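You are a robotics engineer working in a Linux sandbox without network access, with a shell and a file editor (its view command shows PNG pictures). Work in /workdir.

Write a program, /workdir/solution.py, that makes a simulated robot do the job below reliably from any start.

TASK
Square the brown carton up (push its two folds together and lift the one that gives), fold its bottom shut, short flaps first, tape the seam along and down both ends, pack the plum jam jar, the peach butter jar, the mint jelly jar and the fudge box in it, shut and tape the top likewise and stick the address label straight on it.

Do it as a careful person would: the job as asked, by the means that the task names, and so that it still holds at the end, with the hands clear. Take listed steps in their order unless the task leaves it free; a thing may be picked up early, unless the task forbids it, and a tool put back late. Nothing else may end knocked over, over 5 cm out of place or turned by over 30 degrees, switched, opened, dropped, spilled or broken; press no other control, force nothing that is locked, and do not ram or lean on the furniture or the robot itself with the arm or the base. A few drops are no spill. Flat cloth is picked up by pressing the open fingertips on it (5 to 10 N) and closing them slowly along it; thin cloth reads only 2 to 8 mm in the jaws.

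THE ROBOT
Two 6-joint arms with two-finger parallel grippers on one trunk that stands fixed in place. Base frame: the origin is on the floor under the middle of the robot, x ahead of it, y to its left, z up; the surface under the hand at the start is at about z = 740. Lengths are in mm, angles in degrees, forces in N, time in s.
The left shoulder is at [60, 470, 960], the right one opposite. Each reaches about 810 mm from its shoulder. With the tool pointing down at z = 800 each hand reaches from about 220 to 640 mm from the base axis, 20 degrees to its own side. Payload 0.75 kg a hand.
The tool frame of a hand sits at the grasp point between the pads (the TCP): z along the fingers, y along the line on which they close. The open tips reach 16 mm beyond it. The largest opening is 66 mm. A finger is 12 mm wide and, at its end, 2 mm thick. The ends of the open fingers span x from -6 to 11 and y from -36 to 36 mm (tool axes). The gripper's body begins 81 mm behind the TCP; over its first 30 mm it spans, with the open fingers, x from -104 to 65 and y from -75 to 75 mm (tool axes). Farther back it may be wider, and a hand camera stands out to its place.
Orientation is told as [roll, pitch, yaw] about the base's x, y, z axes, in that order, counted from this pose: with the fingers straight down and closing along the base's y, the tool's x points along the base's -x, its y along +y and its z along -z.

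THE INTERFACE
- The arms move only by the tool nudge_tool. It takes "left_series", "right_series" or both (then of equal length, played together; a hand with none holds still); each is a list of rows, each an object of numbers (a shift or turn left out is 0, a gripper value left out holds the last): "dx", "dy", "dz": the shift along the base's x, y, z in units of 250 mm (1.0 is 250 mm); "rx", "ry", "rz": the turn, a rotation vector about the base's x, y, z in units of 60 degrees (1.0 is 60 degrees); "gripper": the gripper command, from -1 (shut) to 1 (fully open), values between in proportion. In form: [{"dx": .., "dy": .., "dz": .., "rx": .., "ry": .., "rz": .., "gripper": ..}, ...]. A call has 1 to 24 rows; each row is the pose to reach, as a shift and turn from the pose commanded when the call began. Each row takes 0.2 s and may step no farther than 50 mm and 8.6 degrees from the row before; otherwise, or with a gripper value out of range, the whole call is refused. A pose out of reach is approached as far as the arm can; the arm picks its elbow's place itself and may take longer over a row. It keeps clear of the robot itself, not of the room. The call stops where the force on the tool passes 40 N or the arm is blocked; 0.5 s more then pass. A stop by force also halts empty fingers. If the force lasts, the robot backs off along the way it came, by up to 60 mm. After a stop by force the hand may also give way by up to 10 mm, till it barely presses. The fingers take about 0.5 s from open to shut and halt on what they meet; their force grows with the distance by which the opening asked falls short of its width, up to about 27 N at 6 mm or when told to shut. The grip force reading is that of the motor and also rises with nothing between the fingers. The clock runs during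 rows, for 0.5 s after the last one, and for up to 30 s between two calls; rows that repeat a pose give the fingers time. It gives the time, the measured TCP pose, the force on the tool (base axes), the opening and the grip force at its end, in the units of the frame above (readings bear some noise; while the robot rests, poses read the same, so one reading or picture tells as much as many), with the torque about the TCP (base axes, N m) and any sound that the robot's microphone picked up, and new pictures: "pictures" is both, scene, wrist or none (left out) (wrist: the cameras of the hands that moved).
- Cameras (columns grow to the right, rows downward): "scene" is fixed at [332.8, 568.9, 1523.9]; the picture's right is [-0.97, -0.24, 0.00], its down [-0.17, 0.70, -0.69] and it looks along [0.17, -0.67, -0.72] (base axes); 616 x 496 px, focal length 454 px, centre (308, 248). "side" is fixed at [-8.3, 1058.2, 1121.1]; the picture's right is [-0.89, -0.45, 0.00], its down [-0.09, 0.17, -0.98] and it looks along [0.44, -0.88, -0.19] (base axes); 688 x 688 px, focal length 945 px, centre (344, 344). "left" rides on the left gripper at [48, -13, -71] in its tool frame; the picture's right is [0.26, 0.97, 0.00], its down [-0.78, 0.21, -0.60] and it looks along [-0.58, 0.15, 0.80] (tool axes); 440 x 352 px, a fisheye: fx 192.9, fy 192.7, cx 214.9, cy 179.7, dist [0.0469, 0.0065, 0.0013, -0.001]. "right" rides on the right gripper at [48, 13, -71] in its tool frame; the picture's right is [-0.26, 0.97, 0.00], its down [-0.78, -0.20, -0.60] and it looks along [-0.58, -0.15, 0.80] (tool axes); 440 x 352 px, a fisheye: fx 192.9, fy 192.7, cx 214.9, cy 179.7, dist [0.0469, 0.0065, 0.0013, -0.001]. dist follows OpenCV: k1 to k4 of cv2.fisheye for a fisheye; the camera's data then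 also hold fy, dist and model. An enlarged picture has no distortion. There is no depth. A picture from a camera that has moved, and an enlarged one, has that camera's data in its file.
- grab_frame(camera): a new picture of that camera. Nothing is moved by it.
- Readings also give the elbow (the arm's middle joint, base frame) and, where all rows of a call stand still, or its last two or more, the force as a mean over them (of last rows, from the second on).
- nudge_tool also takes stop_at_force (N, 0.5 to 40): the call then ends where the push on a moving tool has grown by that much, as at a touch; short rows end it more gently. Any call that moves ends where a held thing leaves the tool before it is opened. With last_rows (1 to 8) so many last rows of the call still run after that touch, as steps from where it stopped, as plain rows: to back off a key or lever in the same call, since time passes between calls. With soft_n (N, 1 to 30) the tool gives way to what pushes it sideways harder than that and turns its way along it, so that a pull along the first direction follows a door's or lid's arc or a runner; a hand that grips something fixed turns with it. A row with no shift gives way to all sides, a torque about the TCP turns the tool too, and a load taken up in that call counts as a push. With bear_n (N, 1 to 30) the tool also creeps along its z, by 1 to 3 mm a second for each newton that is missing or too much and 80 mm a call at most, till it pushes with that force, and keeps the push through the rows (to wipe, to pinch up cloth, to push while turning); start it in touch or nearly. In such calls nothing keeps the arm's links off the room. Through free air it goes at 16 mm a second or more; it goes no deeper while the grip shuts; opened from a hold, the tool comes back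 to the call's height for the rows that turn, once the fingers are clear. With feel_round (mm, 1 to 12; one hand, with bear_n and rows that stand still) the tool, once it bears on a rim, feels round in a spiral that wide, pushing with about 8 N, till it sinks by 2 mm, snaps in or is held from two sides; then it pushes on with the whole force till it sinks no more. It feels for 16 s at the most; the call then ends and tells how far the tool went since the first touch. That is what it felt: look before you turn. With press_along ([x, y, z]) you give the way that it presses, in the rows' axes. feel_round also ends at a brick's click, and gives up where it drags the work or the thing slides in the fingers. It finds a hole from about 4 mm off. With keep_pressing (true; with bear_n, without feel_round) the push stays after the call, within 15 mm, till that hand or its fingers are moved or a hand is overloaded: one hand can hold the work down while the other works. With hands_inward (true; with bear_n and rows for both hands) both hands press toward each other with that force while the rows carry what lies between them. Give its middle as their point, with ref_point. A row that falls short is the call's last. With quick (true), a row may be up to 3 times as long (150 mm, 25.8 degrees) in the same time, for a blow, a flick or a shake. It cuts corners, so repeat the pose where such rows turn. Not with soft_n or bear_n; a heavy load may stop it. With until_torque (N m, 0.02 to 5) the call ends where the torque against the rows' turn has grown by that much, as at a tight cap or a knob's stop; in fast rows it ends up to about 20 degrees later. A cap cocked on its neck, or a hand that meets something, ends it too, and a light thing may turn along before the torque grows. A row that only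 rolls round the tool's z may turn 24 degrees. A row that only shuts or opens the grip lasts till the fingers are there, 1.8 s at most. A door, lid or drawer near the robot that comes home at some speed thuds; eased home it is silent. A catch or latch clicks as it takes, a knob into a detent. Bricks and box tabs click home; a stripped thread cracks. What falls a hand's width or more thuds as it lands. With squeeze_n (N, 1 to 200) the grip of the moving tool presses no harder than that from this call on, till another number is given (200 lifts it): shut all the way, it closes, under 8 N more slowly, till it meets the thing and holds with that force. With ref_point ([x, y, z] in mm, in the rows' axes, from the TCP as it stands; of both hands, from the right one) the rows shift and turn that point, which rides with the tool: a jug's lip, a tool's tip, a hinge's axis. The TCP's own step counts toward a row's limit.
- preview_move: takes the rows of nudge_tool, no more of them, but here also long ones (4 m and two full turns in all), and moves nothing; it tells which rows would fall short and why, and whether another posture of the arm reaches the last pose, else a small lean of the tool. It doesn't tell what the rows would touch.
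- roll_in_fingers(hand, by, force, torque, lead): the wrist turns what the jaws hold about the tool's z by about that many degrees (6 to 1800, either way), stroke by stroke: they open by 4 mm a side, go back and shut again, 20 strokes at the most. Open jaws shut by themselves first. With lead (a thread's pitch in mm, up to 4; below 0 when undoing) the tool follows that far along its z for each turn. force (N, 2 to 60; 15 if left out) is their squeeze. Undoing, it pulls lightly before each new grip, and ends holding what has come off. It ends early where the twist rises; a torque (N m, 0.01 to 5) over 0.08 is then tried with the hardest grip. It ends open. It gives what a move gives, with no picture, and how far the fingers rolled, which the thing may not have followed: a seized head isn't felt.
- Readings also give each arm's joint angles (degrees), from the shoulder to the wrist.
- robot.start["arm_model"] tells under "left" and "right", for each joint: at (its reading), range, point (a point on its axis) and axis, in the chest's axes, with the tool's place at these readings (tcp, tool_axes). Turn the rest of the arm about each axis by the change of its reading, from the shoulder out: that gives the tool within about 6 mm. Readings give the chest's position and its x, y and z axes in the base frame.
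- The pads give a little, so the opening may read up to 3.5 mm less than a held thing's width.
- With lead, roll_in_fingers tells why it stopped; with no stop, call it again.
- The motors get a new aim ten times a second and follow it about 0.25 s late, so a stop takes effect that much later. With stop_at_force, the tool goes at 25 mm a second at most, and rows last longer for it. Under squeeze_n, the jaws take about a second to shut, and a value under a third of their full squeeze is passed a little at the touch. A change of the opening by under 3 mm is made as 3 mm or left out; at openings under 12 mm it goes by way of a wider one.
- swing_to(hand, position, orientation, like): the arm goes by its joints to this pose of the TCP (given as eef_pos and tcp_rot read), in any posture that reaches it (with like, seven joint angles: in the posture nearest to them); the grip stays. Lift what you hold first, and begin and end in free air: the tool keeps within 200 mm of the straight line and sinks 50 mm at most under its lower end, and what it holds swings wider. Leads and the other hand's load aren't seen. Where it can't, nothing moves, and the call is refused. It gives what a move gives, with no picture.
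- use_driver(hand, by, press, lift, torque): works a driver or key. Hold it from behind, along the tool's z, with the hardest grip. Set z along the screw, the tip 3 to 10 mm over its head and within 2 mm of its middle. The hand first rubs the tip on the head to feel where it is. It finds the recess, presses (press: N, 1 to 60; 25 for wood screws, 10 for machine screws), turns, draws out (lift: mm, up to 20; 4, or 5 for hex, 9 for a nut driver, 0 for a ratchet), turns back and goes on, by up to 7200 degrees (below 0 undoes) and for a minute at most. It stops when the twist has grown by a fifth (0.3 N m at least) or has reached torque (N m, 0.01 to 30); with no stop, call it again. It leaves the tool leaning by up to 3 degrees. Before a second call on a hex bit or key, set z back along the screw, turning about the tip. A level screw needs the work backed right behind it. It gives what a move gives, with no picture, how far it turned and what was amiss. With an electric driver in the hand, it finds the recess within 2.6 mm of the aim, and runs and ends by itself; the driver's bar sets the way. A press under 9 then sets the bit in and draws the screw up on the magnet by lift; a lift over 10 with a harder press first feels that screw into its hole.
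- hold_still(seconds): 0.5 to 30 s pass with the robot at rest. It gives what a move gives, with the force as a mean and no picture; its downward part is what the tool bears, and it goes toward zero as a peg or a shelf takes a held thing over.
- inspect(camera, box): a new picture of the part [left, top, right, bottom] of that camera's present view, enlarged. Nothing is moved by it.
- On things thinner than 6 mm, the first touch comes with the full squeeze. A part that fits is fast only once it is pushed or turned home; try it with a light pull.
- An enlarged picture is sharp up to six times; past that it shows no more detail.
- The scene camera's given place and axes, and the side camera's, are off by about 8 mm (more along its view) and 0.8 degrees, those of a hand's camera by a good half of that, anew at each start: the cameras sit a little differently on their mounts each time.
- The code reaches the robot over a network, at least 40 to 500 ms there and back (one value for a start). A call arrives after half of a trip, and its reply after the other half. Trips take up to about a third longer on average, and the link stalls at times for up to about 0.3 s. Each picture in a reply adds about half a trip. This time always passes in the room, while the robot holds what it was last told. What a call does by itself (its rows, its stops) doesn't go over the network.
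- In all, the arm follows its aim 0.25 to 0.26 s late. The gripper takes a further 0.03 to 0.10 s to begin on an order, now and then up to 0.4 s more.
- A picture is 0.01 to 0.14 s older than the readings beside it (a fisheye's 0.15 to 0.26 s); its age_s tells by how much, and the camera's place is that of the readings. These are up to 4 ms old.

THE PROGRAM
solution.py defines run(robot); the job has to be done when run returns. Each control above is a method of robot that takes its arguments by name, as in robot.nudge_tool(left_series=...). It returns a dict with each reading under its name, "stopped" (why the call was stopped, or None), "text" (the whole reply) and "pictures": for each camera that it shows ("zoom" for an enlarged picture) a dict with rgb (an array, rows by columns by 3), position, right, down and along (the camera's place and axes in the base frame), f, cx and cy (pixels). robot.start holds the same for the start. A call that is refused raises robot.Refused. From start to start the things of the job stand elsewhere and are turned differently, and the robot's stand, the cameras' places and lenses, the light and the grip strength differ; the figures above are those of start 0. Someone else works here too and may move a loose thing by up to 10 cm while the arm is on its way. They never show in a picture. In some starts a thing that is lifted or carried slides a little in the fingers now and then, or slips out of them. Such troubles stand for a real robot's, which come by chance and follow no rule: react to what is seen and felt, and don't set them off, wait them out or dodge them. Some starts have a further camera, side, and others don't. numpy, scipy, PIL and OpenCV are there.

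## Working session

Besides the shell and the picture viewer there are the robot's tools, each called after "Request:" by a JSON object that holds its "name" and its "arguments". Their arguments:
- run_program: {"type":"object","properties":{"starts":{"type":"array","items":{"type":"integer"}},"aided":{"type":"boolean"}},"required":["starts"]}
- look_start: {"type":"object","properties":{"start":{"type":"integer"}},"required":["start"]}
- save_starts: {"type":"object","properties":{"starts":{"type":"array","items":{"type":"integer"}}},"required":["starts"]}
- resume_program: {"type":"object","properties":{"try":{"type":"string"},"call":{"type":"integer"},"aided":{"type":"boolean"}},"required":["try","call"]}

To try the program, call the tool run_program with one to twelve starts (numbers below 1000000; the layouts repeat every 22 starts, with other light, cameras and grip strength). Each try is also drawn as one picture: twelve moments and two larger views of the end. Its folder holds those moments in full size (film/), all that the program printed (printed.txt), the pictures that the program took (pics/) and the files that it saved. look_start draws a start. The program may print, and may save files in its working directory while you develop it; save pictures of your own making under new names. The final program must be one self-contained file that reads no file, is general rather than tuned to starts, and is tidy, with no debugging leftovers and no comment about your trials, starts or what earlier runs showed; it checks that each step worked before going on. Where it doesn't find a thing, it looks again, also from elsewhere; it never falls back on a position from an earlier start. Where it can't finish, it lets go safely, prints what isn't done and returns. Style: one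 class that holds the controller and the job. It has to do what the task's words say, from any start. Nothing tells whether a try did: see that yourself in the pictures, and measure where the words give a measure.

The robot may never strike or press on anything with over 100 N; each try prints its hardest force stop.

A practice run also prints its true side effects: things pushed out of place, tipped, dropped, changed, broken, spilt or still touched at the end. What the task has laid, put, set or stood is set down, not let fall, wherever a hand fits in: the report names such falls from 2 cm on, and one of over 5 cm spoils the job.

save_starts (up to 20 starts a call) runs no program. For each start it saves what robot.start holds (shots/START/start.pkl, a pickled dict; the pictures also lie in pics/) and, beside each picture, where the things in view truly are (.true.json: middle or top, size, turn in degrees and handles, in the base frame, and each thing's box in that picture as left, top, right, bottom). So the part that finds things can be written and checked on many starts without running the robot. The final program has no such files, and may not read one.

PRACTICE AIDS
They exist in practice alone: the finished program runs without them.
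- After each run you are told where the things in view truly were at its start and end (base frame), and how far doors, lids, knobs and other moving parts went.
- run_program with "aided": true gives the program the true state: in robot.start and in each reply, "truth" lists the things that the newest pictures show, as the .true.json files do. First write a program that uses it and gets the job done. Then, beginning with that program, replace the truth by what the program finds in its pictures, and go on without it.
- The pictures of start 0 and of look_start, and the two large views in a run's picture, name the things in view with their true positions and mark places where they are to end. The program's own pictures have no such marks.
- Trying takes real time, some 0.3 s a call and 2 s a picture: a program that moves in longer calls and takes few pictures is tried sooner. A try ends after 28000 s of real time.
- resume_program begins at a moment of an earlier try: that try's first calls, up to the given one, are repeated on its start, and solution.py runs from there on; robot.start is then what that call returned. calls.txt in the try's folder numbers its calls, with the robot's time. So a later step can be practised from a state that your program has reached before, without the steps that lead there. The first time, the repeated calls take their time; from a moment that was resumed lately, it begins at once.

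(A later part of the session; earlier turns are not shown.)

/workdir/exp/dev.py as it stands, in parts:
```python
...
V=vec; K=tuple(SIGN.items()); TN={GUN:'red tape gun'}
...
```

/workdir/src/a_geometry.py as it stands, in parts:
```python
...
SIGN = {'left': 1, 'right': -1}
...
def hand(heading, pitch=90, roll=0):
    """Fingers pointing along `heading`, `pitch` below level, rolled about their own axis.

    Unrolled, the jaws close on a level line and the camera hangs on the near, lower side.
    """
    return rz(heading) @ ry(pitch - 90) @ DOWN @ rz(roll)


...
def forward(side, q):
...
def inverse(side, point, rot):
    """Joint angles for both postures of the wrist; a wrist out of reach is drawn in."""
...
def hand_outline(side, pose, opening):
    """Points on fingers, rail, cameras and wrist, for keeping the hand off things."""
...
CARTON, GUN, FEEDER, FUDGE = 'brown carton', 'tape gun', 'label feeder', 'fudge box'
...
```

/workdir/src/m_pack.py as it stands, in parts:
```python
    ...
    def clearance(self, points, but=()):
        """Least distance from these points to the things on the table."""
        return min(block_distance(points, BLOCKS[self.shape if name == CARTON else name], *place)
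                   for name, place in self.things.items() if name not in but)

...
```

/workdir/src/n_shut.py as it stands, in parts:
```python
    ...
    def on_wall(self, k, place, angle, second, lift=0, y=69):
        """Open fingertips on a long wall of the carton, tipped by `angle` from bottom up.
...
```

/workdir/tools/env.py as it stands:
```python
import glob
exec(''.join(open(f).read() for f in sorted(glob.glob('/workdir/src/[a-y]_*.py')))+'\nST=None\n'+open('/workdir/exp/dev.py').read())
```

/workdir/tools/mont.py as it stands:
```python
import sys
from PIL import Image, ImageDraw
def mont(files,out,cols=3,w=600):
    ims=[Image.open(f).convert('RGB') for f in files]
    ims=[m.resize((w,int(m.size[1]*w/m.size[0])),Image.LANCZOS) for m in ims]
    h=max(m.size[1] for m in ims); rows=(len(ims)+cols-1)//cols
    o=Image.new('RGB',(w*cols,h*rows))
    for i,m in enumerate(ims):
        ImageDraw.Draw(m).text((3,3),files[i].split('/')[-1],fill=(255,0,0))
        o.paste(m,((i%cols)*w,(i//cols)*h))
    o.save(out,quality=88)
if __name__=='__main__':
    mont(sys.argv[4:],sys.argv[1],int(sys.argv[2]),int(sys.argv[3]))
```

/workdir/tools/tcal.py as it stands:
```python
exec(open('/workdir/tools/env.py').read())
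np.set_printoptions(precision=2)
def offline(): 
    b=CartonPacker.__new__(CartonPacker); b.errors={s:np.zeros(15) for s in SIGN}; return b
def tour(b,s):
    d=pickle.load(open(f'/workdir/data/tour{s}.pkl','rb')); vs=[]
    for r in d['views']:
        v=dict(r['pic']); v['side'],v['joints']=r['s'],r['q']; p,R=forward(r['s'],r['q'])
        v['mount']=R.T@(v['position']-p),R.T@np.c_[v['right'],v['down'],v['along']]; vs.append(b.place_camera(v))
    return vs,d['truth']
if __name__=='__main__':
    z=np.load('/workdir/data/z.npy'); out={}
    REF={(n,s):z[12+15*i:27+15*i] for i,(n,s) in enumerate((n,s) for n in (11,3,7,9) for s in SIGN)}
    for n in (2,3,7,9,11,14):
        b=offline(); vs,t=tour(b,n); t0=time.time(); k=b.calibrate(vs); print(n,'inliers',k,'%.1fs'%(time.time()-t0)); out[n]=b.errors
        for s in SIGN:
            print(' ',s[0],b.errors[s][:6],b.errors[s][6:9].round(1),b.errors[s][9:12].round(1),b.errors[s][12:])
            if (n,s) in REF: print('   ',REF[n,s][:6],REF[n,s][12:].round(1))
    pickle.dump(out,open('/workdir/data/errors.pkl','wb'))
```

Request:
{"name": "run_program", "arguments": {"starts": [0,3,5,7,9,11,12,14], "aided": true}}

```text
start 0: the program ran to its end; ended at 185 s after 132 calls; force stops 1, the hardest at 40 N; side effects: parcel gun was pushed out of place; parcel right is still touched; parcel left is still touched; parcel back is still touched; picture: runs/079_start0/film.png
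truly, at the start (base frame, mm): brown carton middle [447.0, 60.0, 742.0], turned -79.0 degrees; plum jam jar middle [674.0, 227.0, 773.0], turned -86.0 degrees; brown carton inside top [406.0, 53.0, 816.0], turned -79.0 degrees; peach butter jar middle [618.0, 63.0, 773.0], turned -141.0 degrees; mint jelly jar middle [595.0, -428.0, 773.0], turned 21.0 degrees; fudge box middle [455.0, -438.0, 760.0], turned -142.0 degrees; address label middle [457.0, 285.0, 815.0], turned -54.0 degrees; brown carton left bottom flap middle [362.0, 72.0, 748.0], turned to 0.0 degrees (shut 90.0, open 0.0); brown carton front bottom flap middle [363.0, 44.0, 742.0], turned to 0.0 degrees (shut 90.0, open 0.0); brown carton back bottom flap middle [391.0, -98.0, 751.0], turned to 0.0 degrees (shut 90.0, open 0.0); brown carton left wall middle [442.0, 88.0, 748.0], turned to 2.0 degrees (shut 90.0, open 0.0); red tape gun middle [439.0, -263.0, 769.0], turned 6.0 degrees; brown carton back wall middle [474.0, -82.0, 751.0], turned to 178.0 degrees (shut 90.0, open 0.0); brown carton left top flap middle [522.0, 103.0, 748.0], turned to 0.0 degrees (shut 90.0, open 0.0); label feeder middle [479.0, 301.0, 777.0], turned -54.0 degrees; brown carton front top flap middle [531.0, 76.0, 742.0], turned to 0.0 degrees (shut 90.0, open 0.0)
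truly, at the end (base frame, mm): brown carton middle [385.0, 42.0, 743.0], turned -89.0 degrees; plum jam jar middle [674.0, 227.0, 773.0], turned -86.0 degrees; brown carton inside top [343.0, 41.0, 817.0], turned -89.0 degrees; peach butter jar middle [618.0, 63.0, 773.0], turned -141.0 degrees; mint jelly jar middle [595.0, -428.0, 773.0], turned 21.0 degrees; fudge box middle [455.0, -438.0, 760.0], turned -142.0 degrees; address label middle [457.0, 285.0, 815.0], turned -54.0 degrees; brown carton left wall middle [384.0, 100.0, 805.0], turned to 53.7 degrees (shut 90.0, open 0.0); brown carton right wall middle [386.0, -103.0, 801.0], turned to 53.7 degrees (shut 90.0, open 0.0); brown carton back wall middle [386.0, -45.0, 862.0], turned to 126.3 degrees (shut 90.0, open 0.0); brown carton left top flap middle [465.0, 101.0, 805.0], turned to 0.0 degrees (shut 90.0, open 0.0); brown carton left bottom flap middle [303.0, 99.0, 805.0], turned to 0.0 degrees (shut 90.0, open 0.0); brown carton right top flap middle [467.0, -102.0, 800.0], turned to 0.0 degrees (shut 90.0, open 0.0); brown carton right bottom flap middle [305.0, -104.0, 800.0], turned to 0.0 degrees (shut 90.0, open 0.0); brown carton back top flap middle [471.0, -44.0, 863.0], turned to 0.0 degrees (shut 90.0, open 0.0); brown carton front top flap middle [470.0, 43.0, 743.0], turned to 0.5 degrees (shut 90.0, open 0.0)
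truly, parts that move: brown carton left bottom flap turns from 90 (shut) to 0 (open) degrees: 0 at the start, 0 to 0 on the way, 0 at the end; brown carton front bottom flap turns from 90 (shut) to 0 (open) degrees: 0 at the start, 0 to 0.1 on the way, 0.1 at the end; brown carton back bottom flap turns from 90 (shut) to 0 (open) degrees: 0 at the start, 0 to 0 on the way, 0 at the end; brown carton left wall turns from 90 (shut) to 0 (open) degrees: 2 at the start, 2 to 54.2 on the way, 53.7 at the end; brown carton back wall turns from 90 (shut) to 0 (open) degrees: 178 at the start, 125.8 to 178 on the way, 126.3 at the end; brown carton left top flap turns from 90 (shut) to 0 (open) degrees: 0 at the start, 0 to 0 on the way, 0 at the end; brown carton front top flap turns from 90 (shut) to 0 (open) degrees: 0 at the start, 0 to 0.5 on the way, 0.5 at the end; brown carton back top flap turns from 90 (shut) to 0 (open) degrees: 0 at the start, 0 to 0 on the way, 0 at the end
FAILED in open Bumped('stopped in row 4 (left hand): the force on the tool passed its limit at 40 N (the readings are from after the st

start 3: the program ran to its end; ended at 430 s after 297 calls; force stops 1, the hardest at 52 N; side effects: parcel right is still touched; parcel right top is still touched; picture: runs/079_start3/film.png
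truly, at the start (base frame, mm): brown carton middle [419.0, 161.0, 742.0], turned -101.0 degrees; plum jam jar middle [563.0, 370.0, 773.0], turned 15.0 degrees; brown carton inside top [378.0, 169.0, 816.0], turned -101.0 degrees; peach butter jar middle [584.0, 476.0, 773.0], turned -104.0 degrees; mint jelly jar middle [501.0, -444.0, 773.0], turned -145.0 degrees; fudge box middle [684.0, -348.0, 760.0], turned -18.0 degrees; address label middle [407.0, 449.0, 815.0], turned -56.0 degrees; brown carton left bottom flap middle [345.0, 204.0, 748.0], turned to 0.0 degrees (shut 90.0, open 0.0); brown carton front bottom flap middle [336.0, 177.0, 742.0], turned to 0.0 degrees (shut 90.0, open 0.0); brown carton left wall middle [424.0, 189.0, 748.0], turned to 2.0 degrees (shut 90.0, open 0.0); brown carton left top flap middle [504.0, 173.0, 748.0], turned to 0.0 degrees (shut 90.0, open 0.0); brown carton front top flap middle [503.0, 146.0, 742.0], turned to 0.0 degrees (shut 90.0, open 0.0); brown carton back bottom flap middle [309.0, 35.0, 751.0], turned to 0.0 degrees (shut 90.0, open 0.0); label feeder middle [428.0, 463.0, 777.0], turned -56.0 degrees; brown carton back wall middle [392.0, 19.0, 751.0], turned to 178.0 degrees (shut 90.0, open 0.0); brown carton back top flap middle [476.0, 3.0, 751.0], turned to 0.0 degrees (shut 90.0, open 0.0)
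truly, at the end (base frame, mm): brown carton middle [279.0, -7.0, 844.0], turned 30.0 degrees; plum jam jar middle [640.0, 377.0, 773.0], turned 0.0 degrees; brown carton inside top [319.0, 68.0, 842.0], turned 30.0 degrees; peach butter jar middle [584.0, 476.0, 773.0], turned -104.0 degrees; mint jelly jar middle [501.0, -444.0, 773.0], turned -145.0 degrees; fudge box middle [684.0, -348.0, 760.0], turned -18.0 degrees; address label middle [407.0, 449.0, 815.0], turned -56.0 degrees; brown carton right top flap middle [386.0, -35.0, 943.0], turned to 4.6 degrees (shut 90.0, open 0.0); brown carton right wall middle [343.0, 33.0, 946.0], turned to 88.8 degrees (shut 90.0, open 0.0); brown carton right bottom flap middle [320.0, 71.0, 909.0], turned to 90.0 degrees (shut 90.0, open 0.0); brown carton front top flap middle [325.0, -79.0, 844.0], turned to 1.1 degrees (shut 90.0, open 0.0); brown carton back wall middle [405.0, 72.0, 844.0], turned to 91.2 degrees (shut 90.0, open 0.0); brown carton back bottom flap middle [348.0, 93.0, 845.0], turned to 90.1 degrees (shut 90.0, open 0.0); brown carton back top flap middle [449.0, 0.0, 844.0], turned to 1.2 degrees (shut 90.0, open 0.0); brown carton front bottom flap middle [285.0, 53.0, 843.0], turned to 90.3 degrees (shut 90.0, open 0.0); brown carton left bottom flap middle [317.0, 69.0, 779.0], turned to 90.0 degrees (shut 90.0, open 0.0)
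truly, parts that move: brown carton left bottom flap turns from 90 (shut) to 0 (open) degrees: 0 at the start, -0.5 to 156.3 on the way, 90 at the end; brown carton front bottom flap turns from 90 (shut) to 0 (open) degrees: 0 at the start, 0 to 90.4 on the way, 90.3 at the end; brown carton left wall turns from 90 (shut) to 0 (open) degrees: 2 at the start, 2 to 135 on the way, 89.7 at the end; brown carton left top flap turns from 90 (shut) to 0 (open) degrees: 0 at the start, 0 to 0 on the way, 0 at the end; brown carton front top flap turns from 90 (shut) to 0 (open) degrees: 0 at the start, -0.2 to 3.8 on the way, 1.1 at the end; brown carton back bottom flap turns from 90 (shut) to 0 (open) degrees: 0 at the start, -0.7 to 90.1 on the way, 90.1 at the end; brown carton back wall turns from 90 (shut) to 0 (open) degrees: 178 at the start, 45 to 178 on the way, 91.2 at the end; brown carton back top flap turns from 90 (shut) to 0 (open) degrees: 0 at the start, 0 to 1.8 on the way, 1.2 at the end
FAILED in flip Bumped('stopped in row 18 (left hand): the force on the tool passed its limit at 52 N (the readings are from after the s

start 5: the program ran to its end; ended at 441 s after 300 calls; force stops 1, the hardest at 50 N; side effects: parcel right is still touched; parcel right top is still touched; picture: runs/079_start5/film.png
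truly, at the start (base frame, mm): brown carton middle [465.0, 182.0, 742.0], turned -90.0 degrees; plum jam jar middle [648.0, 325.0, 773.0], turned -102.0 degrees; brown carton inside top [423.0, 182.0, 816.0], turned -90.0 degrees; peach butter jar middle [493.0, 345.0, 773.0], turned -11.0 degrees; mint jelly jar middle [650.0, -309.0, 773.0], turned -155.0 degrees; fudge box middle [527.0, -335.0, 760.0], turned -108.0 degrees; address label middle [415.0, 480.0, 815.0], turned -90.0 degrees; brown carton right bottom flap middle [384.0, 10.0, 744.0], turned to -0.0 degrees (shut 90.0, open 0.0); brown carton back bottom flap middle [380.0, 38.0, 751.0], turned to 0.0 degrees (shut 90.0, open 0.0); label feeder middle [441.0, 480.0, 777.0], turned -90.0 degrees; red tape gun middle [489.0, -163.0, 769.0], turned 6.0 degrees; brown carton back wall middle [465.0, 38.0, 751.0], turned to 178.0 degrees (shut 90.0, open 0.0); brown carton left wall middle [465.0, 210.0, 748.0], turned to 2.0 degrees (shut 90.0, open 0.0); brown carton left bottom flap middle [384.0, 210.0, 748.0], turned to 0.0 degrees (shut 90.0, open 0.0); brown carton left top flap middle [546.0, 210.0, 748.0], turned to 0.0 degrees (shut 90.0, open 0.0); brown carton back top flap middle [550.0, 38.0, 751.0], turned to 0.0 degrees (shut 90.0, open 0.0)
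truly, at the end (base frame, mm): brown carton middle [260.0, 50.0, 844.0], turned 38.0 degrees; plum jam jar middle [648.0, 325.0, 773.0], turned -102.0 degrees; brown carton inside top [306.0, 122.0, 843.0], turned 38.0 degrees; peach butter jar middle [595.0, 451.0, 773.0], turned 30.0 degrees; mint jelly jar middle [650.0, -309.0, 773.0], turned -155.0 degrees; fudge box middle [527.0, -335.0, 760.0], turned -108.0 degrees; address label middle [415.0, 480.0, 815.0], turned -90.0 degrees; brown carton right top flap middle [364.0, 15.0, 938.0], turned to 12.6 degrees (shut 90.0, open 0.0); brown carton right wall middle [327.0, 86.0, 946.0], turned to 89.3 degrees (shut 90.0, open 0.0); brown carton right bottom flap middle [306.0, 124.0, 909.0], turned to 90.9 degrees (shut 90.0, open 0.0); brown carton front top flap middle [301.0, -25.0, 844.0], turned to 1.3 degrees (shut 90.0, open 0.0); brown carton back wall middle [391.0, 120.0, 844.0], turned to 90.7 degrees (shut 90.0, open 0.0); brown carton back bottom flap middle [336.0, 145.0, 844.0], turned to 90.3 degrees (shut 90.0, open 0.0); brown carton back top flap middle [431.0, 45.0, 844.0], turned to 1.4 degrees (shut 90.0, open 0.0); brown carton front bottom flap middle [270.0, 110.0, 843.0], turned to 90.4 degrees (shut 90.0, open 0.0); brown carton left bottom flap middle [305.0, 123.0, 779.0], turned to 91.2 degrees (shut 90.0, open 0.0)
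truly, parts that move: brown carton right bottom flap turns from 90 (shut) to 0 (open) degrees: -0 at the start, -0.2 to 165.5 on the way, 90.9 at the end; brown carton back bottom flap turns from 90 (shut) to 0 (open) degrees: 0 at the start, -0.2 to 90.3 on the way, 90.3 at the end; brown carton back wall turns from 90 (shut) to 0 (open) degrees: 178 at the start, 45 to 178 on the way, 90.7 at the end; brown carton left wall turns from 90 (shut) to 0 (open) degrees: 2 at the start, 2 to 135 on the way, 89.3 at the end; brown carton left bottom flap turns from 90 (shut) to 0 (open) degrees: 0 at the start, -1 to 164.9 on the way, 91.2 at the end; brown carton left top flap turns from 90 (shut) to 0 (open) degrees: 0 at the start, 0 to 0 on the way, 0 at the end; brown carton back top flap turns from 90 (shut) to 0 (open) degrees: 0 at the start, 0 to 2.1 on the way, 1.4 at the end; brown carton front bottom flap turns from 90 (shut) to 0 (open) degrees: 0 at the start, 0 to 90.5 on the way, 90.4 at the end
FAILED in flip Bumped('stopped in row 17 (left hand): the force on the tool passed its limit at 50 N (the readings are from after the s

start 7: the program ran to its end; ended at 981 s after 502 calls; force stops 0; side effects: none; picture: runs/079_start7/film.png
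truly, at the start (base frame, mm): brown carton middle [453.0, 36.0, 742.0], turned -100.0 degrees; plum jam jar middle [508.0, 362.0, 773.0], turned -164.0 degrees; brown carton inside top [412.0, 43.0, 816.0], turned -100.0 degrees; peach butter jar middle [283.0, 252.0, 773.0], turned 31.0 degrees; mint jelly jar middle [405.0, -509.0, 773.0], turned -80.0 degrees; fudge box middle [529.0, -451.0, 760.0], turned 39.0 degrees; address label middle [365.0, 330.0, 815.0], turned -90.0 degrees; brown carton left bottom flap middle [378.0, 78.0, 748.0], turned to 0.0 degrees (shut 90.0, open 0.0); brown carton front bottom flap middle [370.0, 51.0, 742.0], turned to 0.0 degrees (shut 90.0, open 0.0); brown carton left wall middle [458.0, 63.0, 748.0], turned to 2.0 degrees (shut 90.0, open 0.0); label feeder middle [391.0, 330.0, 777.0], turned -90.0 degrees; brown carton back bottom flap middle [344.0, -92.0, 751.0], turned to 0.0 degrees (shut 90.0, open 0.0); brown carton right bottom flap middle [343.0, -120.0, 744.0], turned to -0.0 degrees (shut 90.0, open 0.0); brown carton back wall middle [428.0, -107.0, 751.0], turned to 178.0 degrees (shut 90.0, open 0.0); brown carton left top flap middle [538.0, 49.0, 748.0], turned to 0.0 degrees (shut 90.0, open 0.0); brown carton front top flap middle [537.0, 21.0, 742.0], turned to 0.0 degrees (shut 90.0, open 0.0)
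truly, at the end (base frame, mm): brown carton middle [378.0, -63.0, 790.0], turned 152.0 degrees; plum jam jar middle [344.0, -10.0, 780.0], turned 163.0 degrees; brown carton inside top [413.0, 2.0, 748.0], turned 152.0 degrees; peach butter jar middle [442.0, -61.0, 780.0], turned -68.0 degrees; fudge box middle [429.0, 20.0, 766.0], turned 58.0 degrees; address label middle [365.0, 330.0, 815.0], turned -90.0 degrees; brown carton right top flap middle [354.0, 35.0, 834.0], turned to 89.9 degrees (shut 90.0, open 0.0); brown carton front top flap middle [396.0, -31.0, 838.0], turned to 90.2 degrees (shut 90.0, open 0.0); brown carton right wall middle [321.0, 52.0, 790.0], turned to 87.7 degrees (shut 90.0, open 0.0); brown carton back top flap middle [426.0, 38.0, 838.0], turned to 90.0 degrees (shut 90.0, open 0.0); label feeder middle [391.0, 330.0, 777.0], turned -90.0 degrees; brown carton left top flap middle [467.0, -28.0, 834.0], turned to 89.9 degrees (shut 90.0, open 0.0); brown carton back wall middle [443.0, 70.0, 790.0], turned to 92.3 degrees (shut 90.0, open 0.0); red tape gun middle [440.0, -305.0, 769.0], turned 0.0 degrees; brown carton right bottom flap middle [354.0, 35.0, 745.0], turned to 89.7 degrees (shut 90.0, open 0.0); brown carton front bottom flap middle [396.0, -31.0, 742.0], turned to 90.0 degrees (shut 90.0, open 0.0)
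truly, parts that move: brown carton left bottom flap turns from 90 (shut) to 0 (open) degrees: 0 at the start, -0.7 to 165.1 on the way, 89.8 at the end; brown carton front bottom flap turns from 90 (shut) to 0 (open) degrees: 0 at the start, 0 to 90.4 on the way, 90 at the end; brown carton left wall turns from 90 (shut) to 0 (open) degrees: 2 at the start, 2 to 135 on the way, 87.7 at the end; brown carton back bottom flap turns from 90 (shut) to 0 (open) degrees: 0 at the start, 0 to 90 on the way, 90 at the end; brown carton right bottom flap turns from 90 (shut) to 0 (open) degrees: -0 at the start, -2.1 to 165.9 on the way, 89.7 at the end; brown carton back wall turns from 90 (shut) to 0 (open) degrees: 178 at the start, 45 to 178 on the way, 92.3 at the end; brown carton left top flap turns from 90 (shut) to 0 (open) degrees: 0 at the start, -1.5 to 98.3 on the way, 89.9 at the end; brown carton front top flap turns from 90 (shut) to 0 (open) degrees: 0 at the start, -0.5 to 90.3 on the way, 90.2 at the end
through tape2 980

start 9: the program ran to its end; ended at 470 s after 309 calls; force stops 1, the hardest at 43 N; side effects: parcel right is still touched; parcel right top is still touched; picture: runs/079_start9/film.png
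truly, at the start (base frame, mm): brown carton middle [402.0, 13.0, 742.0], turned -82.0 degrees; plum jam jar middle [486.0, 439.0, 773.0], turned 29.0 degrees; brown carton inside top [360.0, 8.0, 816.0], turned -82.0 degrees; peach butter jar middle [504.0, 176.0, 773.0], turned 174.0 degrees; mint jelly jar middle [561.0, -446.0, 773.0], turned -170.0 degrees; fudge box middle [661.0, -170.0, 760.0], turned 172.0 degrees; address label middle [500.0, 290.0, 815.0], turned -65.0 degrees; label feeder middle [523.0, 301.0, 777.0], turned -65.0 degrees; brown carton left wall middle [398.0, 40.0, 748.0], turned to 2.0 degrees (shut 90.0, open 0.0); brown carton left bottom flap middle [318.0, 30.0, 748.0], turned to 0.0 degrees (shut 90.0, open 0.0); brown carton left top flap middle [479.0, 51.0, 748.0], turned to 0.0 degrees (shut 90.0, open 0.0); brown carton front bottom flap middle [318.0, 2.0, 742.0], turned to 0.0 degrees (shut 90.0, open 0.0); brown carton back bottom flap middle [337.0, -142.0, 751.0], turned to 0.0 degrees (shut 90.0, open 0.0); brown carton front top flap middle [486.0, 24.0, 742.0], turned to 0.0 degrees (shut 90.0, open 0.0); brown carton back wall middle [421.0, -131.0, 751.0], turned to 178.0 degrees (shut 90.0, open 0.0); brown carton right wall middle [425.0, -158.0, 744.0], turned to 2.0 degrees (shut 90.0, open 0.0)
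truly, at the end (base frame, mm): brown carton middle [283.0, -10.0, 844.0], turned 29.0 degrees; plum jam jar middle [486.0, 439.0, 773.0], turned 29.0 degrees; brown carton inside top [327.0, 63.0, 840.0], turned 29.0 degrees; peach butter jar middle [632.0, 433.0, 773.0], turned 85.0 degrees; mint jelly jar middle [561.0, -446.0, 773.0], turned -170.0 degrees; fudge box middle [661.0, -170.0, 760.0], turned 172.0 degrees; address label middle [500.0, 290.0, 815.0], turned -65.0 degrees; brown carton right top flap middle [392.0, -41.0, 941.0], turned to 7.3 degrees (shut 90.0, open 0.0); brown carton right wall middle [352.0, 29.0, 945.0], turned to 87.3 degrees (shut 90.0, open 0.0); brown carton front top flap middle [326.0, -83.0, 844.0], turned to 1.3 degrees (shut 90.0, open 0.0); brown carton back wall middle [412.0, 64.0, 844.0], turned to 92.7 degrees (shut 90.0, open 0.0); brown carton back bottom flap middle [356.0, 87.0, 845.0], turned to 90.1 degrees (shut 90.0, open 0.0); brown carton back top flap middle [454.0, -10.0, 844.0], turned to 0.9 degrees (shut 90.0, open 0.0); brown carton front bottom flap middle [291.0, 50.0, 842.0], turned to 90.3 degrees (shut 90.0, open 0.0); brown carton left bottom flap middle [322.0, 63.0, 779.0], turned to 89.9 degrees (shut 90.0, open 0.0); brown carton left top flap middle [384.0, -46.0, 743.0], turned to 1.2 degrees (shut 90.0, open 0.0)
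truly, parts that move: brown carton left wall turns from 90 (shut) to 0 (open) degrees: 2 at the start, 2 to 135 on the way, 88.3 at the end; brown carton left bottom flap turns from 90 (shut) to 0 (open) degrees: 0 at the start, -1.8 to 155.7 on the way, 89.9 at the end; brown carton left top flap turns from 90 (shut) to 0 (open) degrees: 0 at the start, 0 to 1.2 on the way, 1.2 at the end; brown carton front bottom flap turns from 90 (shut) to 0 (open) degrees: 0 at the start, -0.8 to 90.4 on the way, 90.3 at the end; brown carton back bottom flap turns from 90 (shut) to 0 (open) degrees: 0 at the start, -0.7 to 90.1 on the way, 90.1 at the end; brown carton front top flap turns from 90 (shut) to 0 (open) degrees: 0 at the start, -0.7 to 4.8 on the way, 1.3 at the end; brown carton back wall turns from 90 (shut) to 0 (open) degrees: 178 at the start, 45 to 178 on the way, 92.7 at the end; brown carton right wall turns from 90 (shut) to 0 (open) degrees: 2 at the start, 2 to 135 on the way, 87.3 at the end
FAILED in flip Bumped('stopped in row 18 (right hand): the force on the tool passed its limit at 43 N (the readings are from after the

start 11: the program ran to its end; ended at 495 s after 310 calls; force stops 1, the hardest at 52 N; side effects: parcel right top is still touched; picture: runs/079_start11/film.png
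truly, at the start (base frame, mm): brown carton middle [384.0, 72.0, 742.0], turned -79.0 degrees; plum jam jar middle [597.0, 365.0, 773.0], turned -34.0 degrees; brown carton inside top [343.0, 65.0, 816.0], turned -79.0 degrees; peach butter jar middle [431.0, 476.0, 773.0], turned -103.0 degrees; mint jelly jar middle [459.0, -510.0, 773.0], turned 74.0 degrees; fudge box middle [681.0, -314.0, 760.0], turned 71.0 degrees; address label middle [359.0, 278.0, 815.0], turned -85.0 degrees; label feeder middle [385.0, 280.0, 777.0], turned -85.0 degrees; brown carton left wall middle [379.0, 100.0, 748.0], turned to 2.0 degrees (shut 90.0, open 0.0); brown carton left top flap middle [459.0, 115.0, 748.0], turned to 0.0 degrees (shut 90.0, open 0.0); brown carton left bottom flap middle [299.0, 85.0, 748.0], turned to 0.0 degrees (shut 90.0, open 0.0); brown carton back bottom flap middle [327.0, -86.0, 751.0], turned to 0.0 degrees (shut 90.0, open 0.0); brown carton front top flap middle [468.0, 88.0, 742.0], turned to 0.0 degrees (shut 90.0, open 0.0); brown carton back wall middle [411.0, -70.0, 751.0], turned to 178.0 degrees (shut 90.0, open 0.0); brown carton front bottom flap middle [301.0, 57.0, 742.0], turned to 0.0 degrees (shut 90.0, open 0.0); brown carton back top flap middle [494.0, -54.0, 751.0], turned to 0.0 degrees (shut 90.0, open 0.0)
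truly, at the end (base frame, mm): brown carton middle [263.0, 9.0, 844.0], turned 29.0 degrees; plum jam jar middle [597.0, 365.0, 773.0], turned -34.0 degrees; brown carton inside top [307.0, 82.0, 841.0], turned 29.0 degrees; peach butter jar middle [431.0, 476.0, 773.0], turned -103.0 degrees; mint jelly jar middle [459.0, -510.0, 773.0], turned 74.0 degrees; fudge box middle [681.0, -314.0, 760.0], turned 71.0 degrees; address label middle [359.0, 278.0, 815.0], turned -85.0 degrees; brown carton right top flap middle [371.0, -23.0, 937.0], turned to 13.3 degrees (shut 90.0, open 0.0); brown carton right wall middle [332.0, 47.0, 946.0], turned to 87.4 degrees (shut 90.0, open 0.0); brown carton right bottom flap middle [310.0, 86.0, 909.0], turned to 89.9 degrees (shut 90.0, open 0.0); brown carton front top flap middle [305.0, -65.0, 844.0], turned to 0.5 degrees (shut 90.0, open 0.0); brown carton back wall middle [393.0, 81.0, 844.0], turned to 92.6 degrees (shut 90.0, open 0.0); brown carton back bottom flap middle [337.0, 105.0, 846.0], turned to 90.0 degrees (shut 90.0, open 0.0); brown carton back top flap middle [434.0, 7.0, 844.0], turned to 1.3 degrees (shut 90.0, open 0.0); brown carton front bottom flap middle [272.0, 69.0, 842.0], turned to 90.2 degrees (shut 90.0, open 0.0); brown carton left bottom flap middle [303.0, 82.0, 779.0], turned to 89.9 degrees (shut 90.0, open 0.0)
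truly, parts that move: brown carton left wall turns from 90 (shut) to 0 (open) degrees: 2 at the start, 2 to 135 on the way, 88.4 at the end; brown carton left top flap turns from 90 (shut) to 0 (open) degrees: 0 at the start, 0 to 0 on the way, -0 at the end; brown carton left bottom flap turns from 90 (shut) to 0 (open) degrees: 0 at the start, 0 to 159.3 on the way, 89.9 at the end; brown carton back bottom flap turns from 90 (shut) to 0 (open) degrees: 0 at the start, -0.2 to 90.1 on the way, 90 at the end; brown carton front top flap turns from 90 (shut) to 0 (open) degrees: 0 at the start, -0.3 to 2.1 on the way, 0.5 at the end; brown carton back wall turns from 90 (shut) to 0 (open) degrees: 178 at the start, 45 to 178 on the way, 92.6 at the end; brown carton front bottom flap turns from 90 (shut) to 0 (open) degrees: 0 at the start, 0 to 90.4 on the way, 90.2 at the end; brown carton back top flap turns from 90 (shut) to 0 (open) degrees: 0 at the start, -0.4 to 1.9 on the way, 1.3 at the end
FAILED in flip Bumped('stopped in row 18 (left hand): the force on the tool passed its limit at 52 N (the readings are from after the s

start 12: the program ran to its end; ended at 459 s after 308 calls; force stops 1, the hardest at 43 N; side effects: parcel right top is still touched; picture: runs/079_start12/film.png
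truly, at the start (base frame, mm): brown carton middle [443.0, 7.0, 742.0], turned -71.0 degrees; plum jam jar middle [650.0, -94.0, 773.0], turned -150.0 degrees; brown carton inside top [404.0, -7.0, 816.0], turned -71.0 degrees; peach butter jar middle [694.0, 172.0, 773.0], turned -123.0 degrees; mint jelly jar middle [748.0, -460.0, 773.0], turned -147.0 degrees; fudge box middle [527.0, -538.0, 760.0], turned -96.0 degrees; address label middle [458.0, 337.0, 815.0], turned -96.0 degrees; red tape gun middle [489.0, -363.0, 769.0], turned 6.0 degrees; brown carton back bottom flap middle [412.0, -158.0, 751.0], turned to 0.0 degrees (shut 90.0, open 0.0); brown carton back wall middle [492.0, -129.0, 751.0], turned to 178.0 degrees (shut 90.0, open 0.0); brown carton left bottom flap middle [358.0, 6.0, 748.0], turned to 0.0 degrees (shut 90.0, open 0.0); brown carton left wall middle [434.0, 33.0, 748.0], turned to 2.0 degrees (shut 90.0, open 0.0); brown carton back top flap middle [572.0, -101.0, 751.0], turned to 0.0 degrees (shut 90.0, open 0.0); brown carton front bottom flap middle [363.0, -21.0, 742.0], turned to 0.0 degrees (shut 90.0, open 0.0); brown carton left top flap middle [511.0, 60.0, 748.0], turned to 0.0 degrees (shut 90.0, open 0.0); brown carton front top flap middle [524.0, 36.0, 742.0], turned to 0.0 degrees (shut 90.0, open 0.0)
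truly, at the end (base frame, mm): brown carton middle [290.0, -14.0, 844.0], turned 12.0 degrees; plum jam jar middle [646.0, -550.0, 773.0], turned -176.0 degrees; brown carton inside top [332.0, 60.0, 843.0], turned 12.0 degrees; peach butter jar middle [694.0, 172.0, 773.0], turned -123.0 degrees; mint jelly jar middle [748.0, -460.0, 773.0], turned -147.0 degrees; fudge box middle [527.0, -538.0, 760.0], turned -96.0 degrees; address label middle [458.0, 337.0, 815.0], turned -96.0 degrees; brown carton right top flap middle [397.0, -45.0, 941.0], turned to 5.9 degrees (shut 90.0, open 0.0); brown carton right wall middle [356.0, 24.0, 946.0], turned to 88.6 degrees (shut 90.0, open 0.0); brown carton right bottom flap middle [333.0, 63.0, 909.0], turned to 89.9 degrees (shut 90.0, open 0.0); brown carton front top flap middle [332.0, -87.0, 843.0], turned to -0.8 degrees (shut 90.0, open 0.0); brown carton back wall middle [418.0, 62.0, 844.0], turned to 91.4 degrees (shut 90.0, open 0.0); brown carton back bottom flap middle [362.0, 84.0, 845.0], turned to 90.1 degrees (shut 90.0, open 0.0); brown carton back top flap middle [460.0, -12.0, 843.0], turned to 1.3 degrees (shut 90.0, open 0.0); brown carton front bottom flap middle [297.0, 46.0, 844.0], turned to 90.2 degrees (shut 90.0, open 0.0); brown carton left bottom flap middle [329.0, 61.0, 779.0], turned to 89.9 degrees (shut 90.0, open 0.0)
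truly, parts that move: brown carton back bottom flap turns from 90 (shut) to 0 (open) degrees: 0 at the start, -0.5 to 90.4 on the way, 90.1 at the end; brown carton back wall turns from 90 (shut) to 0 (open) degrees: 178 at the start, 45 to 178 on the way, 91.4 at the end; brown carton left bottom flap turns from 90 (shut) to 0 (open) degrees: 0 at the start, 0 to 156.9 on the way, 89.9 at the end; brown carton left wall turns from 90 (shut) to 0 (open) degrees: 2 at the start, 2 to 135 on the way, 88.9 at the end; brown carton back top flap turns from 90 (shut) to 0 (open) degrees: 0 at the start, -0.2 to 2.1 on the way, 1.3 at the end; brown carton front bottom flap turns from 90 (shut) to 0 (open) degrees: 0 at the start, -0.1 to 90.3 on the way, 90.2 at the end; brown carton left top flap turns from 90 (shut) to 0 (open) degrees: 0 at the start, 0 to 0 on the way, 0 at the end; brown carton front top flap turns from 90 (shut) to 0 (open) degrees: 0 at the start, -0.8 to 3.9 on the way, -0.8 at the end
FAILED in flip Bumped('stopped in row 18 (right hand): the force on the tool passed its limit at 43 N (the readings are from after the

start 14: the program ran to its end; ended at 916 s after 625 calls; force stops 0; side effects: none; picture: runs/079_start14/film.png
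truly, at the start (base frame, mm): brown carton middle [386.0, 21.0, 742.0], turned 20.0 degrees; plum jam jar middle [642.0, 171.0, 773.0], turned -117.0 degrees; brown carton inside top [400.0, -19.0, 816.0], turned 20.0 degrees; peach butter jar middle [588.0, 284.0, 773.0], turned 141.0 degrees; mint jelly jar middle [664.0, -423.0, 773.0], turned -89.0 degrees; fudge box middle [474.0, -163.0, 760.0], turned 59.0 degrees; address label middle [354.0, 247.0, 815.0], turned -72.0 degrees; brown carton left bottom flap middle [387.0, -65.0, 748.0], turned to 0.0 degrees (shut 90.0, open 0.0); brown carton left wall middle [360.0, 11.0, 748.0], turned to 2.0 degrees (shut 90.0, open 0.0); brown carton front bottom flap middle [415.0, -59.0, 742.0], turned to 0.0 degrees (shut 90.0, open 0.0); brown carton left top flap middle [332.0, 88.0, 748.0], turned to 0.0 degrees (shut 90.0, open 0.0); brown carton front top flap middle [357.0, 101.0, 742.0], turned to 0.0 degrees (shut 90.0, open 0.0); red tape gun middle [439.0, -313.0, 769.0], turned 6.0 degrees; brown carton back bottom flap middle [551.0, -10.0, 751.0], turned to 0.0 degrees (shut 90.0, open 0.0); brown carton back wall middle [522.0, 70.0, 751.0], turned to 178.0 degrees (shut 90.0, open 0.0)
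truly, at the end (base frame, mm): brown carton middle [382.0, -93.0, 790.0], turned 153.0 degrees; plum jam jar middle [349.0, -43.0, 780.0], turned 150.0 degrees; peach butter jar middle [443.0, -92.0, 780.0], turned 99.0 degrees; mint jelly jar middle [388.0, 38.0, 780.0], turned 24.0 degrees; fudge box middle [435.0, -7.0, 766.0], turned 59.0 degrees; address label middle [354.0, 247.0, 815.0], turned -72.0 degrees; brown carton front top flap middle [399.0, -60.0, 838.0], turned to 90.2 degrees (shut 90.0, open 0.0); brown carton right top flap middle [355.0, 5.0, 834.0], turned to 89.9 degrees (shut 90.0, open 0.0); label feeder middle [379.0, 255.0, 777.0], turned -72.0 degrees; brown carton right wall middle [322.0, 20.0, 790.0], turned to 87.4 degrees (shut 90.0, open 0.0); brown carton back top flap middle [426.0, 9.0, 838.0], turned to 90.1 degrees (shut 90.0, open 0.0); brown carton left top flap middle [470.0, -56.0, 834.0], turned to 89.9 degrees (shut 90.0, open 0.0); brown carton back wall middle [443.0, 42.0, 790.0], turned to 92.6 degrees (shut 90.0, open 0.0); red tape gun middle [437.0, -307.0, 769.0], turned 1.0 degrees; brown carton front bottom flap middle [399.0, -60.0, 742.0], turned to 90.0 degrees (shut 90.0, open 0.0); brown carton right bottom flap middle [355.0, 5.0, 745.0], turned to 89.7 degrees (shut 90.0, open 0.0)
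truly, parts that move: brown carton left bottom flap turns from 90 (shut) to 0 (open) degrees: 0 at the start, -1.7 to 172 on the way, 89.8 at the end; brown carton left wall turns from 90 (shut) to 0 (open) degrees: 2 at the start, 2 to 135 on the way, 87.4 at the end; brown carton front bottom flap turns from 90 (shut) to 0 (open) degrees: 0 at the start, 0 to 90.4 on the way, 90 at the end; brown carton left top flap turns from 90 (shut) to 0 (open) degrees: 0 at the start, -2.7 to 100.9 on the way, 89.9 at the end; brown carton front top flap turns from 90 (shut) to 0 (open) degrees: 0 at the start, -1.5 to 90.3 on the way, 90.2 at the end; brown carton back bottom flap turns from 90 (shut) to 0 (open) degrees: 0 at the start, -0.1 to 90 on the way, 90 at the end; brown carton back wall turns from 90 (shut) to 0 (open) degrees: 178 at the start, 45 to 178 on the way, 92.6 at the end; brown carton back top flap turns from 90 (shut) to 0 (open) degrees: 0 at the start, 0 to 90.3 on the way, 90.1 at the end
through tape2 916
```

```bash
cd /workdir; grep -h 'taped' runs/079*/log.txt | cut -c1-30; ./lg 79 5 tape1 110 | head -60; ./lg 79 0 open 150
```

```text
! taped 3 6 3 True | l e[3 0 0
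! taped 2 6 3 True | l e[ 1 2 
! taped 3 7 3 True | l e[0 2 4
! taped 3 7 3 True | l e[0 1 0
! taped 3 8 3 True | l e[ 0 0 
! taped 3 6 3 True | l e[2 2 0
! taped 3 8 2 True | l e[1 0 2
! taped 3 6 4 False | l e[ 2 2
! taped 3 7 3 True | l e[ 3 1 
== tape1 286
[150 55 84] p-0.8 e [-1 0 -7] F-6
grip [38.5 4.4 -0.3] [0.3 2.6 0.1]
[145 -45 84] p-0.8 e [0 0 -4] F-2
[116 -45 84] p0.8 e [4 -1 -2] F-7
[110 -45 84 20] p6.6 e [13 -5 0] F-6 r
[110 -32 84 20] p6.1 e [13 -6 -5] F-8 r
[110 -20 84 20] p5.6 e [14 -5 -5] F-9 rr
[110 -8 84 20] p5.9 e [14 -5 -7] F-9 rrr
[116 -8 84] p-0.1 e [1 -1 -1] F-4 rrr
grip [33.3 5.1 -0.6] [-0.3 1.5 -1.6]
[116 26 86] p-0.6 e [-1 0 -4] F-7 rrr
[82 4 88] p-0.5 e [2 -1 10] F6 rrrr
[72 -8 88] p-0.5 e [3 -3 23] F8 rrrr
[55 -7 88] p-0.4 e [0 -3 22] F3 rrrrr
[-20 -8 86] p-1.0 e [1 -3 20] F2 rrrrrrr
[-75 -9 84] p0.1 e [2 -3 22] F3 rrrrrrrr
[-128 -4 78] p-0.5 e [1 -3 9] F-7 rrrrrrrrr
[-132 -14 40] p-1.9 e [3 0 -2] F-3 rrrrrrrrr
grip [38.3 2.5 -2.6] [0.4 2. -0.3]
[-132 -14 40] p-2.4 e [3 0 0] F-2 rrrrrrrrr
[-116 -14 40] p-2.0 e [-1 1 -1] F-6 rrrrrrrrr
[-110 -14 40 -20] p-11.7 e [-13 -2 -2] F-7 rrrrrrrrrr
[-110 -32 40 -20] p-10.5 e [-11 -2 2] F-2 rrrrrrrrrrr
[-110 -52 40 -20] p-10.9 e [-11 -2 3] F-2 rrrrrrrrrrrr
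[-110 -52 47 -20] p-8.8 e [-13 -2 -1] F-7 rrrrrrrrrrrr
[-110 -52 54 -20] p-7.6 e [-15 -2 1] F-6 rrrrrrrrrrrrs
[-150 50 48] p-1.4 e [-2 -1 -4] F-8 rrrrrrrrrrrrs
[0 120 45] p-1.9 e [-1 0 -3] F-8 rrrrrrrrrrrrs
! taped 3 6 3 True | l e[2 2 0] F[1 -1 -3] o0 | r e[-1 0 -3] F[0 0 -8] o25
grip [31.9 3.3 -0.4] [0.6 2.3 14.2]
! laid | l e[2 2 4] F[2 0 -2] o0 | r e[0 2 2] F[-4 -3 -1] o22
C inverted [400.9 39.1 911. ] -22.0 tilt 90 bbf=90.3 btf=1.7 bw=90.7 fbf=90.4 ftf=1.4 lbf=92.2 ltf=0 lw=89.3 r
== flip 395
! flip to (array([400., 32., 0.]), -22) 0.0 | l e[-1 2 0] F[1 -2 -1] o66 | r e[0 0 2] F[1 0 -2] o66
squeezed C [406. 41.] -22.0 t90 | l e[6 10 -2] F[10 6 -2] o66 | r e[2 -5 -1] F[-7 -13 4] o66
turned 1.3 C [358. -92.] 15.0 t90 | l e[11 8 -1] F[4 8 -1] o66 | r e[2 -5 -1] F[-5 -11 4] o66
set down C [315. -90.] -18.0 t90 | l e[11 8 -1] F[2 11 1] o66 | r e[1 -4 -2] F[-6 -14 4] o66
C lying [395.4 35.5 946. ] -22.08717160322834 tilt 91 bbf=90.3 btf=1.5 bw=90.7 fbf=90.4 ftf=-1.2 lbf=91.7 rbf=
squeezed C [354. 51.] -60.494848599138635 t91 | l e[1 3 -3] F[7 0 -3] o66 | r e[-1 0 -2] F[-4 -5 5] o66
FAILED Bumped('stopped in row 17 (left hand): the force on the tool passed its limit at 50 N (the readings are
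== open 127
C flat [460.7 -10.7 740. ] 11.0 tilt 0 bbf=0 bw=178 fbf=0 ftf=0 lbf=0 ltf=0 lw=2 rbf=-0 rw=2
room -1 [375. -24. 740.] 0 | l e[0 -1 1] F[-2 2 0] o66 | r e[-1 0 2] F[-1 -1 -2] o66
dragged | l e[8 2 11] F[5 -1 5] o0 | r e[15 3 15] F[8 0 8] o0
C flat [378.3 -23. 740. ] 1.0 tilt 0 bbf=0 btf=0 bw=178 fbf=0 lbf=0 ltf=0 lw=2
room 16 [375. -24. 740.] 0 | l e[-1 2 0] F[2 -3 1] o66 | r e[-1 -2 1] F[2 2 0] o66
floor [-1.9 0.5] | l e[1 1 3] F[-9 11 16] o64 | r e[2 -1 5] F[-10 -9 16] o64
flat 350 C [379. -25.] 1.0 t0 w2 | l e[3 8 0] F[-3 16 8] o66 | r e[1 -12 -5] F[-3 -15 2] o66
gave 10 C [382. -29.] 1.0 t0 w29 | l e[7 15 0] F[-6 23 13] o66 | r e[3 -8 -4] F[0 -8 -2] o65
56 C [380. -26.] 1.0 t0 w53 | l e[4 6 0] F[6 4 2] o66 | r e[11 -14 8] F[-2 -19 16] o66
FAILED Bumped('stopped in row 4 (left hand): the force on the tool passed its limit at 40 N (the readings are from after the stop); the commanded pose
```

```bash
cd /workdir; tail -1 runs/079_start5/log.txt | cut -c150-; tail -1 runs/079_start0/log.txt | cut -c150-; ./lg 79 7 flip 120 | head -11; python3 tools/mont.py view/a.jpg 4 400 $(ls runs/079_start5/pics/*.png | tail -8)
```

```text
se is no ['flip:1151', 'tip_over:1130', 'both:364', 'move:1424', 'move:339']
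e is now ['open_carton:1343', 'square:767', 'both:364', 'move:1424', 'move:339']
== flip 510
! flip to (array([400., -5., 0.]), -22) 0.0 | l e[-2 2 0] F[0 -2 0] o66 | r e[0 1 0] F[-2 -2 -1] o66
squeezed C [432. 8.] -18.0 t90 | l e[7 9 2] F[2 9 -1] o66 | r e[4 -6 -2] F[-7 -12 4] o66
turned 3.0 C [297. -110.] -42.0 t90 | l e[12 9 -1] F[5 8 0] o66 | r e[3 -3 -1] F[-4 -11 4] o66
set down C [304. -115.] -35.0 t90 | l e[14 9 -1] F[3 16 -1] o66 | r e[3 -2 -1] F[-7 -16 4] o66
C lying [404.9 -3.3 946. ] -21.729789799262363 tilt 92 bbf=89.8 bw=92.4 fbf=90.3 ftf=-0.5 lbf=90.1 rbf=91.7 rtf=0.1 rw=8
squeezed C [411. 4.] -23.096821918160842 t91 | l e[10 10 1] F[4 9 0] o66 | r e[1 -3 -3] F[-7 -13 5] o66
turned 2.3 C [442. -11.] -20.510859282963153 t88 | l e[7 11 -1] F[2 10 2] o66 | r e[6 -5 -6] F[-3 -12 3] o66
set down C [441. -13.] -20.871597069732147 t90 | l e[7 10 -2] F[-3 16 4] o66 | r e[5 -6 -6] F[-3 -16 5] o66
== pack 577
C open [407.1 -2.4 840. ] -23.0 tilt 90 btf=0.4 bw=92.3 ftf=-0.5 ltf=0.3 rbf=90.2 rtf=0.1 rw=87.7
```

View /workdir/view/a.jpg

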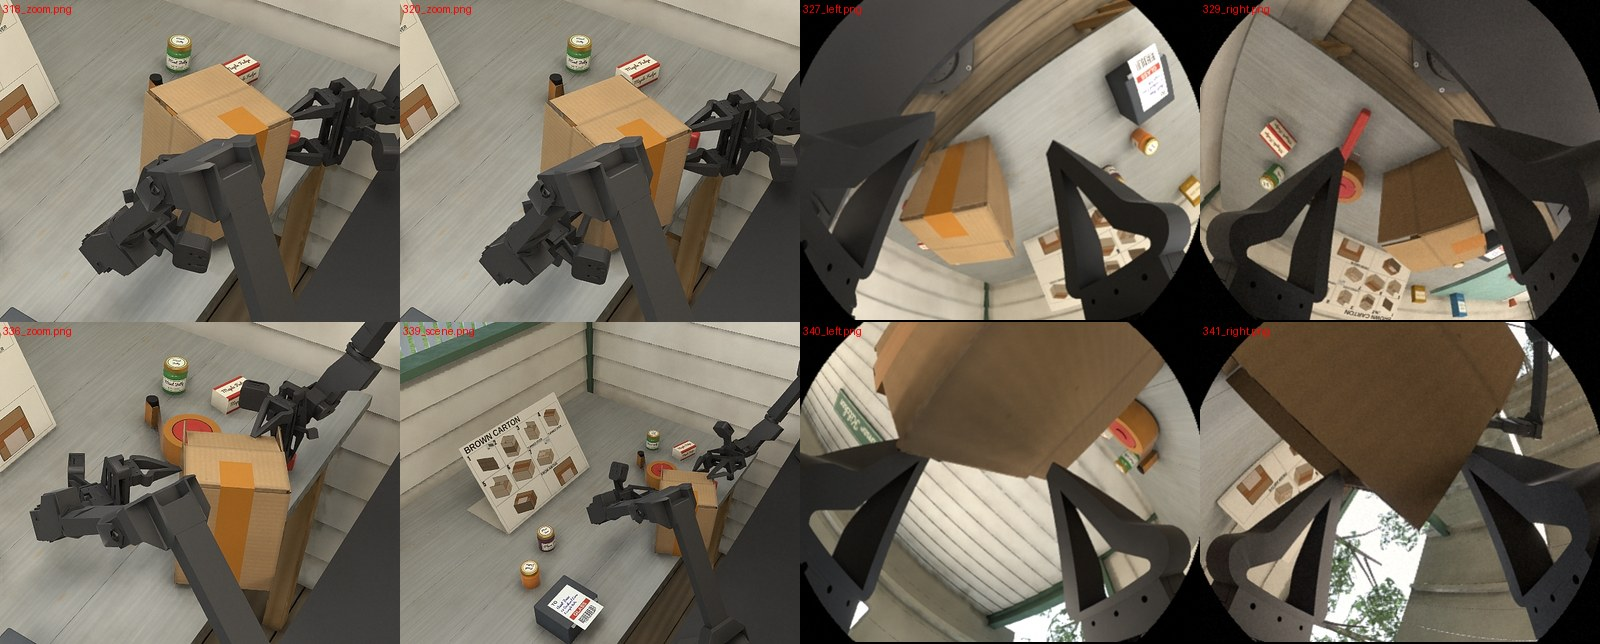

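```bash
cd /workdir; cat > /tmp/l3.py <<'E'
exec(open('/workdir/tools/env.py').read()); exec(open('/workdir/tools/data.py').read())
b=offline(); b.things={CARTON:(V(395,35,946),-22)}; b.shape='lying'; b.errors={s:np.zeros(15) for s in SIGN}
for s,k in K:
    a=inverse(s,V(260,k*205+17,1040),hand(-k*55))[0]
    for q in inverse(s,*b.on_wall(k,b.things[CARTON],90,1,60,110)[:2]):
        print(s,a,q,[round(b.clearance(hand_outline(s,forward(s,a+(q-a)*t),66))) for t in np.linspace(0,1,11)])
E
python3 /tmp/l3.py; for s in 3 5 7 9 11 12 14; do echo $s $(grep -h '^gave\|^flat\|^56\|^57\|^square\|^half\|^bent\|^C tube' runs/079_start$s/log.txt | sed -E 's/ C \[.*\] -?[0-9.]+ t/ t/; s/\|.*//; s/tilt.* bw=/bw=/; s/(bw=[0-9.]+).*/\1/'); done; grep -h '!' runs/079_start{7,14}/log.txt | grep -v 'taped\|laid\|left the tool' | cut -c1-140
```

```text
left [ 51.12  -7.52 102.41  -0.    85.11  -3.88] [ 17.12  48.18  74.21  81.34 103.35 -33.41] [106, 91, 76, 60, 43, 28, 14, -1, 3, 15, 33]
left [ 51.12  -7.52 102.41  -0.    85.11  -3.88] [  17.12   48.18   74.21  -98.66 -103.35  146.59] [106, 66, 76, 99, 99, 93, 81, 62, 34, 5, 33]
right [54.65 -2.45 96.78  0.   85.67 -0.35] [ 37.13  22.14 128.14 134.1   68.34 -69.14] [145, 145, 122, 104, 91, 81, 70, 55, 40, 30, 33]
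right [54.65 -2.45 96.78  0.   85.67 -0.35] [ 37.13  22.14 128.14 -45.9  -68.34 110.86] [145, 107, 80, 52, 28, 12, 12, 17, 18, 20, 33]
3 flat 350 t0 w2 gave 6 t2 w22 56 t0 w54 57 t0 w52 square t2 w93 half t21 w112 bent t49 w135 C tube [442. -3. 740.] -1.0 bw=108.5
5 flat 351 t1 w2 gave 10 t0 w28 56 t1 w59 57 t1 w54 square t2 w96 half t21 w115 bent t36 w135 C tube [436. 4. 740.] 0.0 bw=90
7 flat 350 t0 w2 gave 6 t2 w24 56 t0 w54 57 t0 w54 square t2 w94 half t21 w114 bent t48 w135 C tube [443. 2. 740.] 0.0 bw=106.6
9 flat 350 t0 w2 gave 11 t0 w29 56 t1 w55 57 t0 w54 square t2 w94 half t20 w113 bent t48 w135 C tube [437. -27. 740.] -1.0 bw=106.6
11 flat 351 t0 w2 gave 5 t3 w22 56 t0 w53 57 t0 w54 square t2 w93 half t21 w113 bent t49 w135 C tube [441. -24. 740.] -1.0 bw=108.4
12 flat 350 t0 w2 gave 9 t1 w27 56 t1 w54 57 t0 w51 square t2 w94 half t20 w112 bent t48 w135 C tube [440. -11. 740.] -2.0 bw=106.4
14 flat 350 t0 w2 gave 9 t0 w29 56 t0 w53 57 t0 w54 square t2 w94 half t22 w115 bent t49 w135 C tube [447. -59. 740.] 0.0 bw=107.2
! blocked ['left'] | l e[-2 -4 0] F[-6 2 2] o66 | r e[-1 -1 -1] F[ 3 2 -2] o66
! flip to (array([400., -5., 0.]), -22) 0.0 | l e[-2 2 0] F[ 0 -2 0] o66 | r e[0 1 0] F[-2 -2 -1] o66
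! flip to (array([400. , -25.6, 0. ]), -22) 20.04783667406673 | l e[-1 1 0] F[ 2 -2 0] o66 | r e[-1 1 0] F[ 0 -2 -1] o66
```

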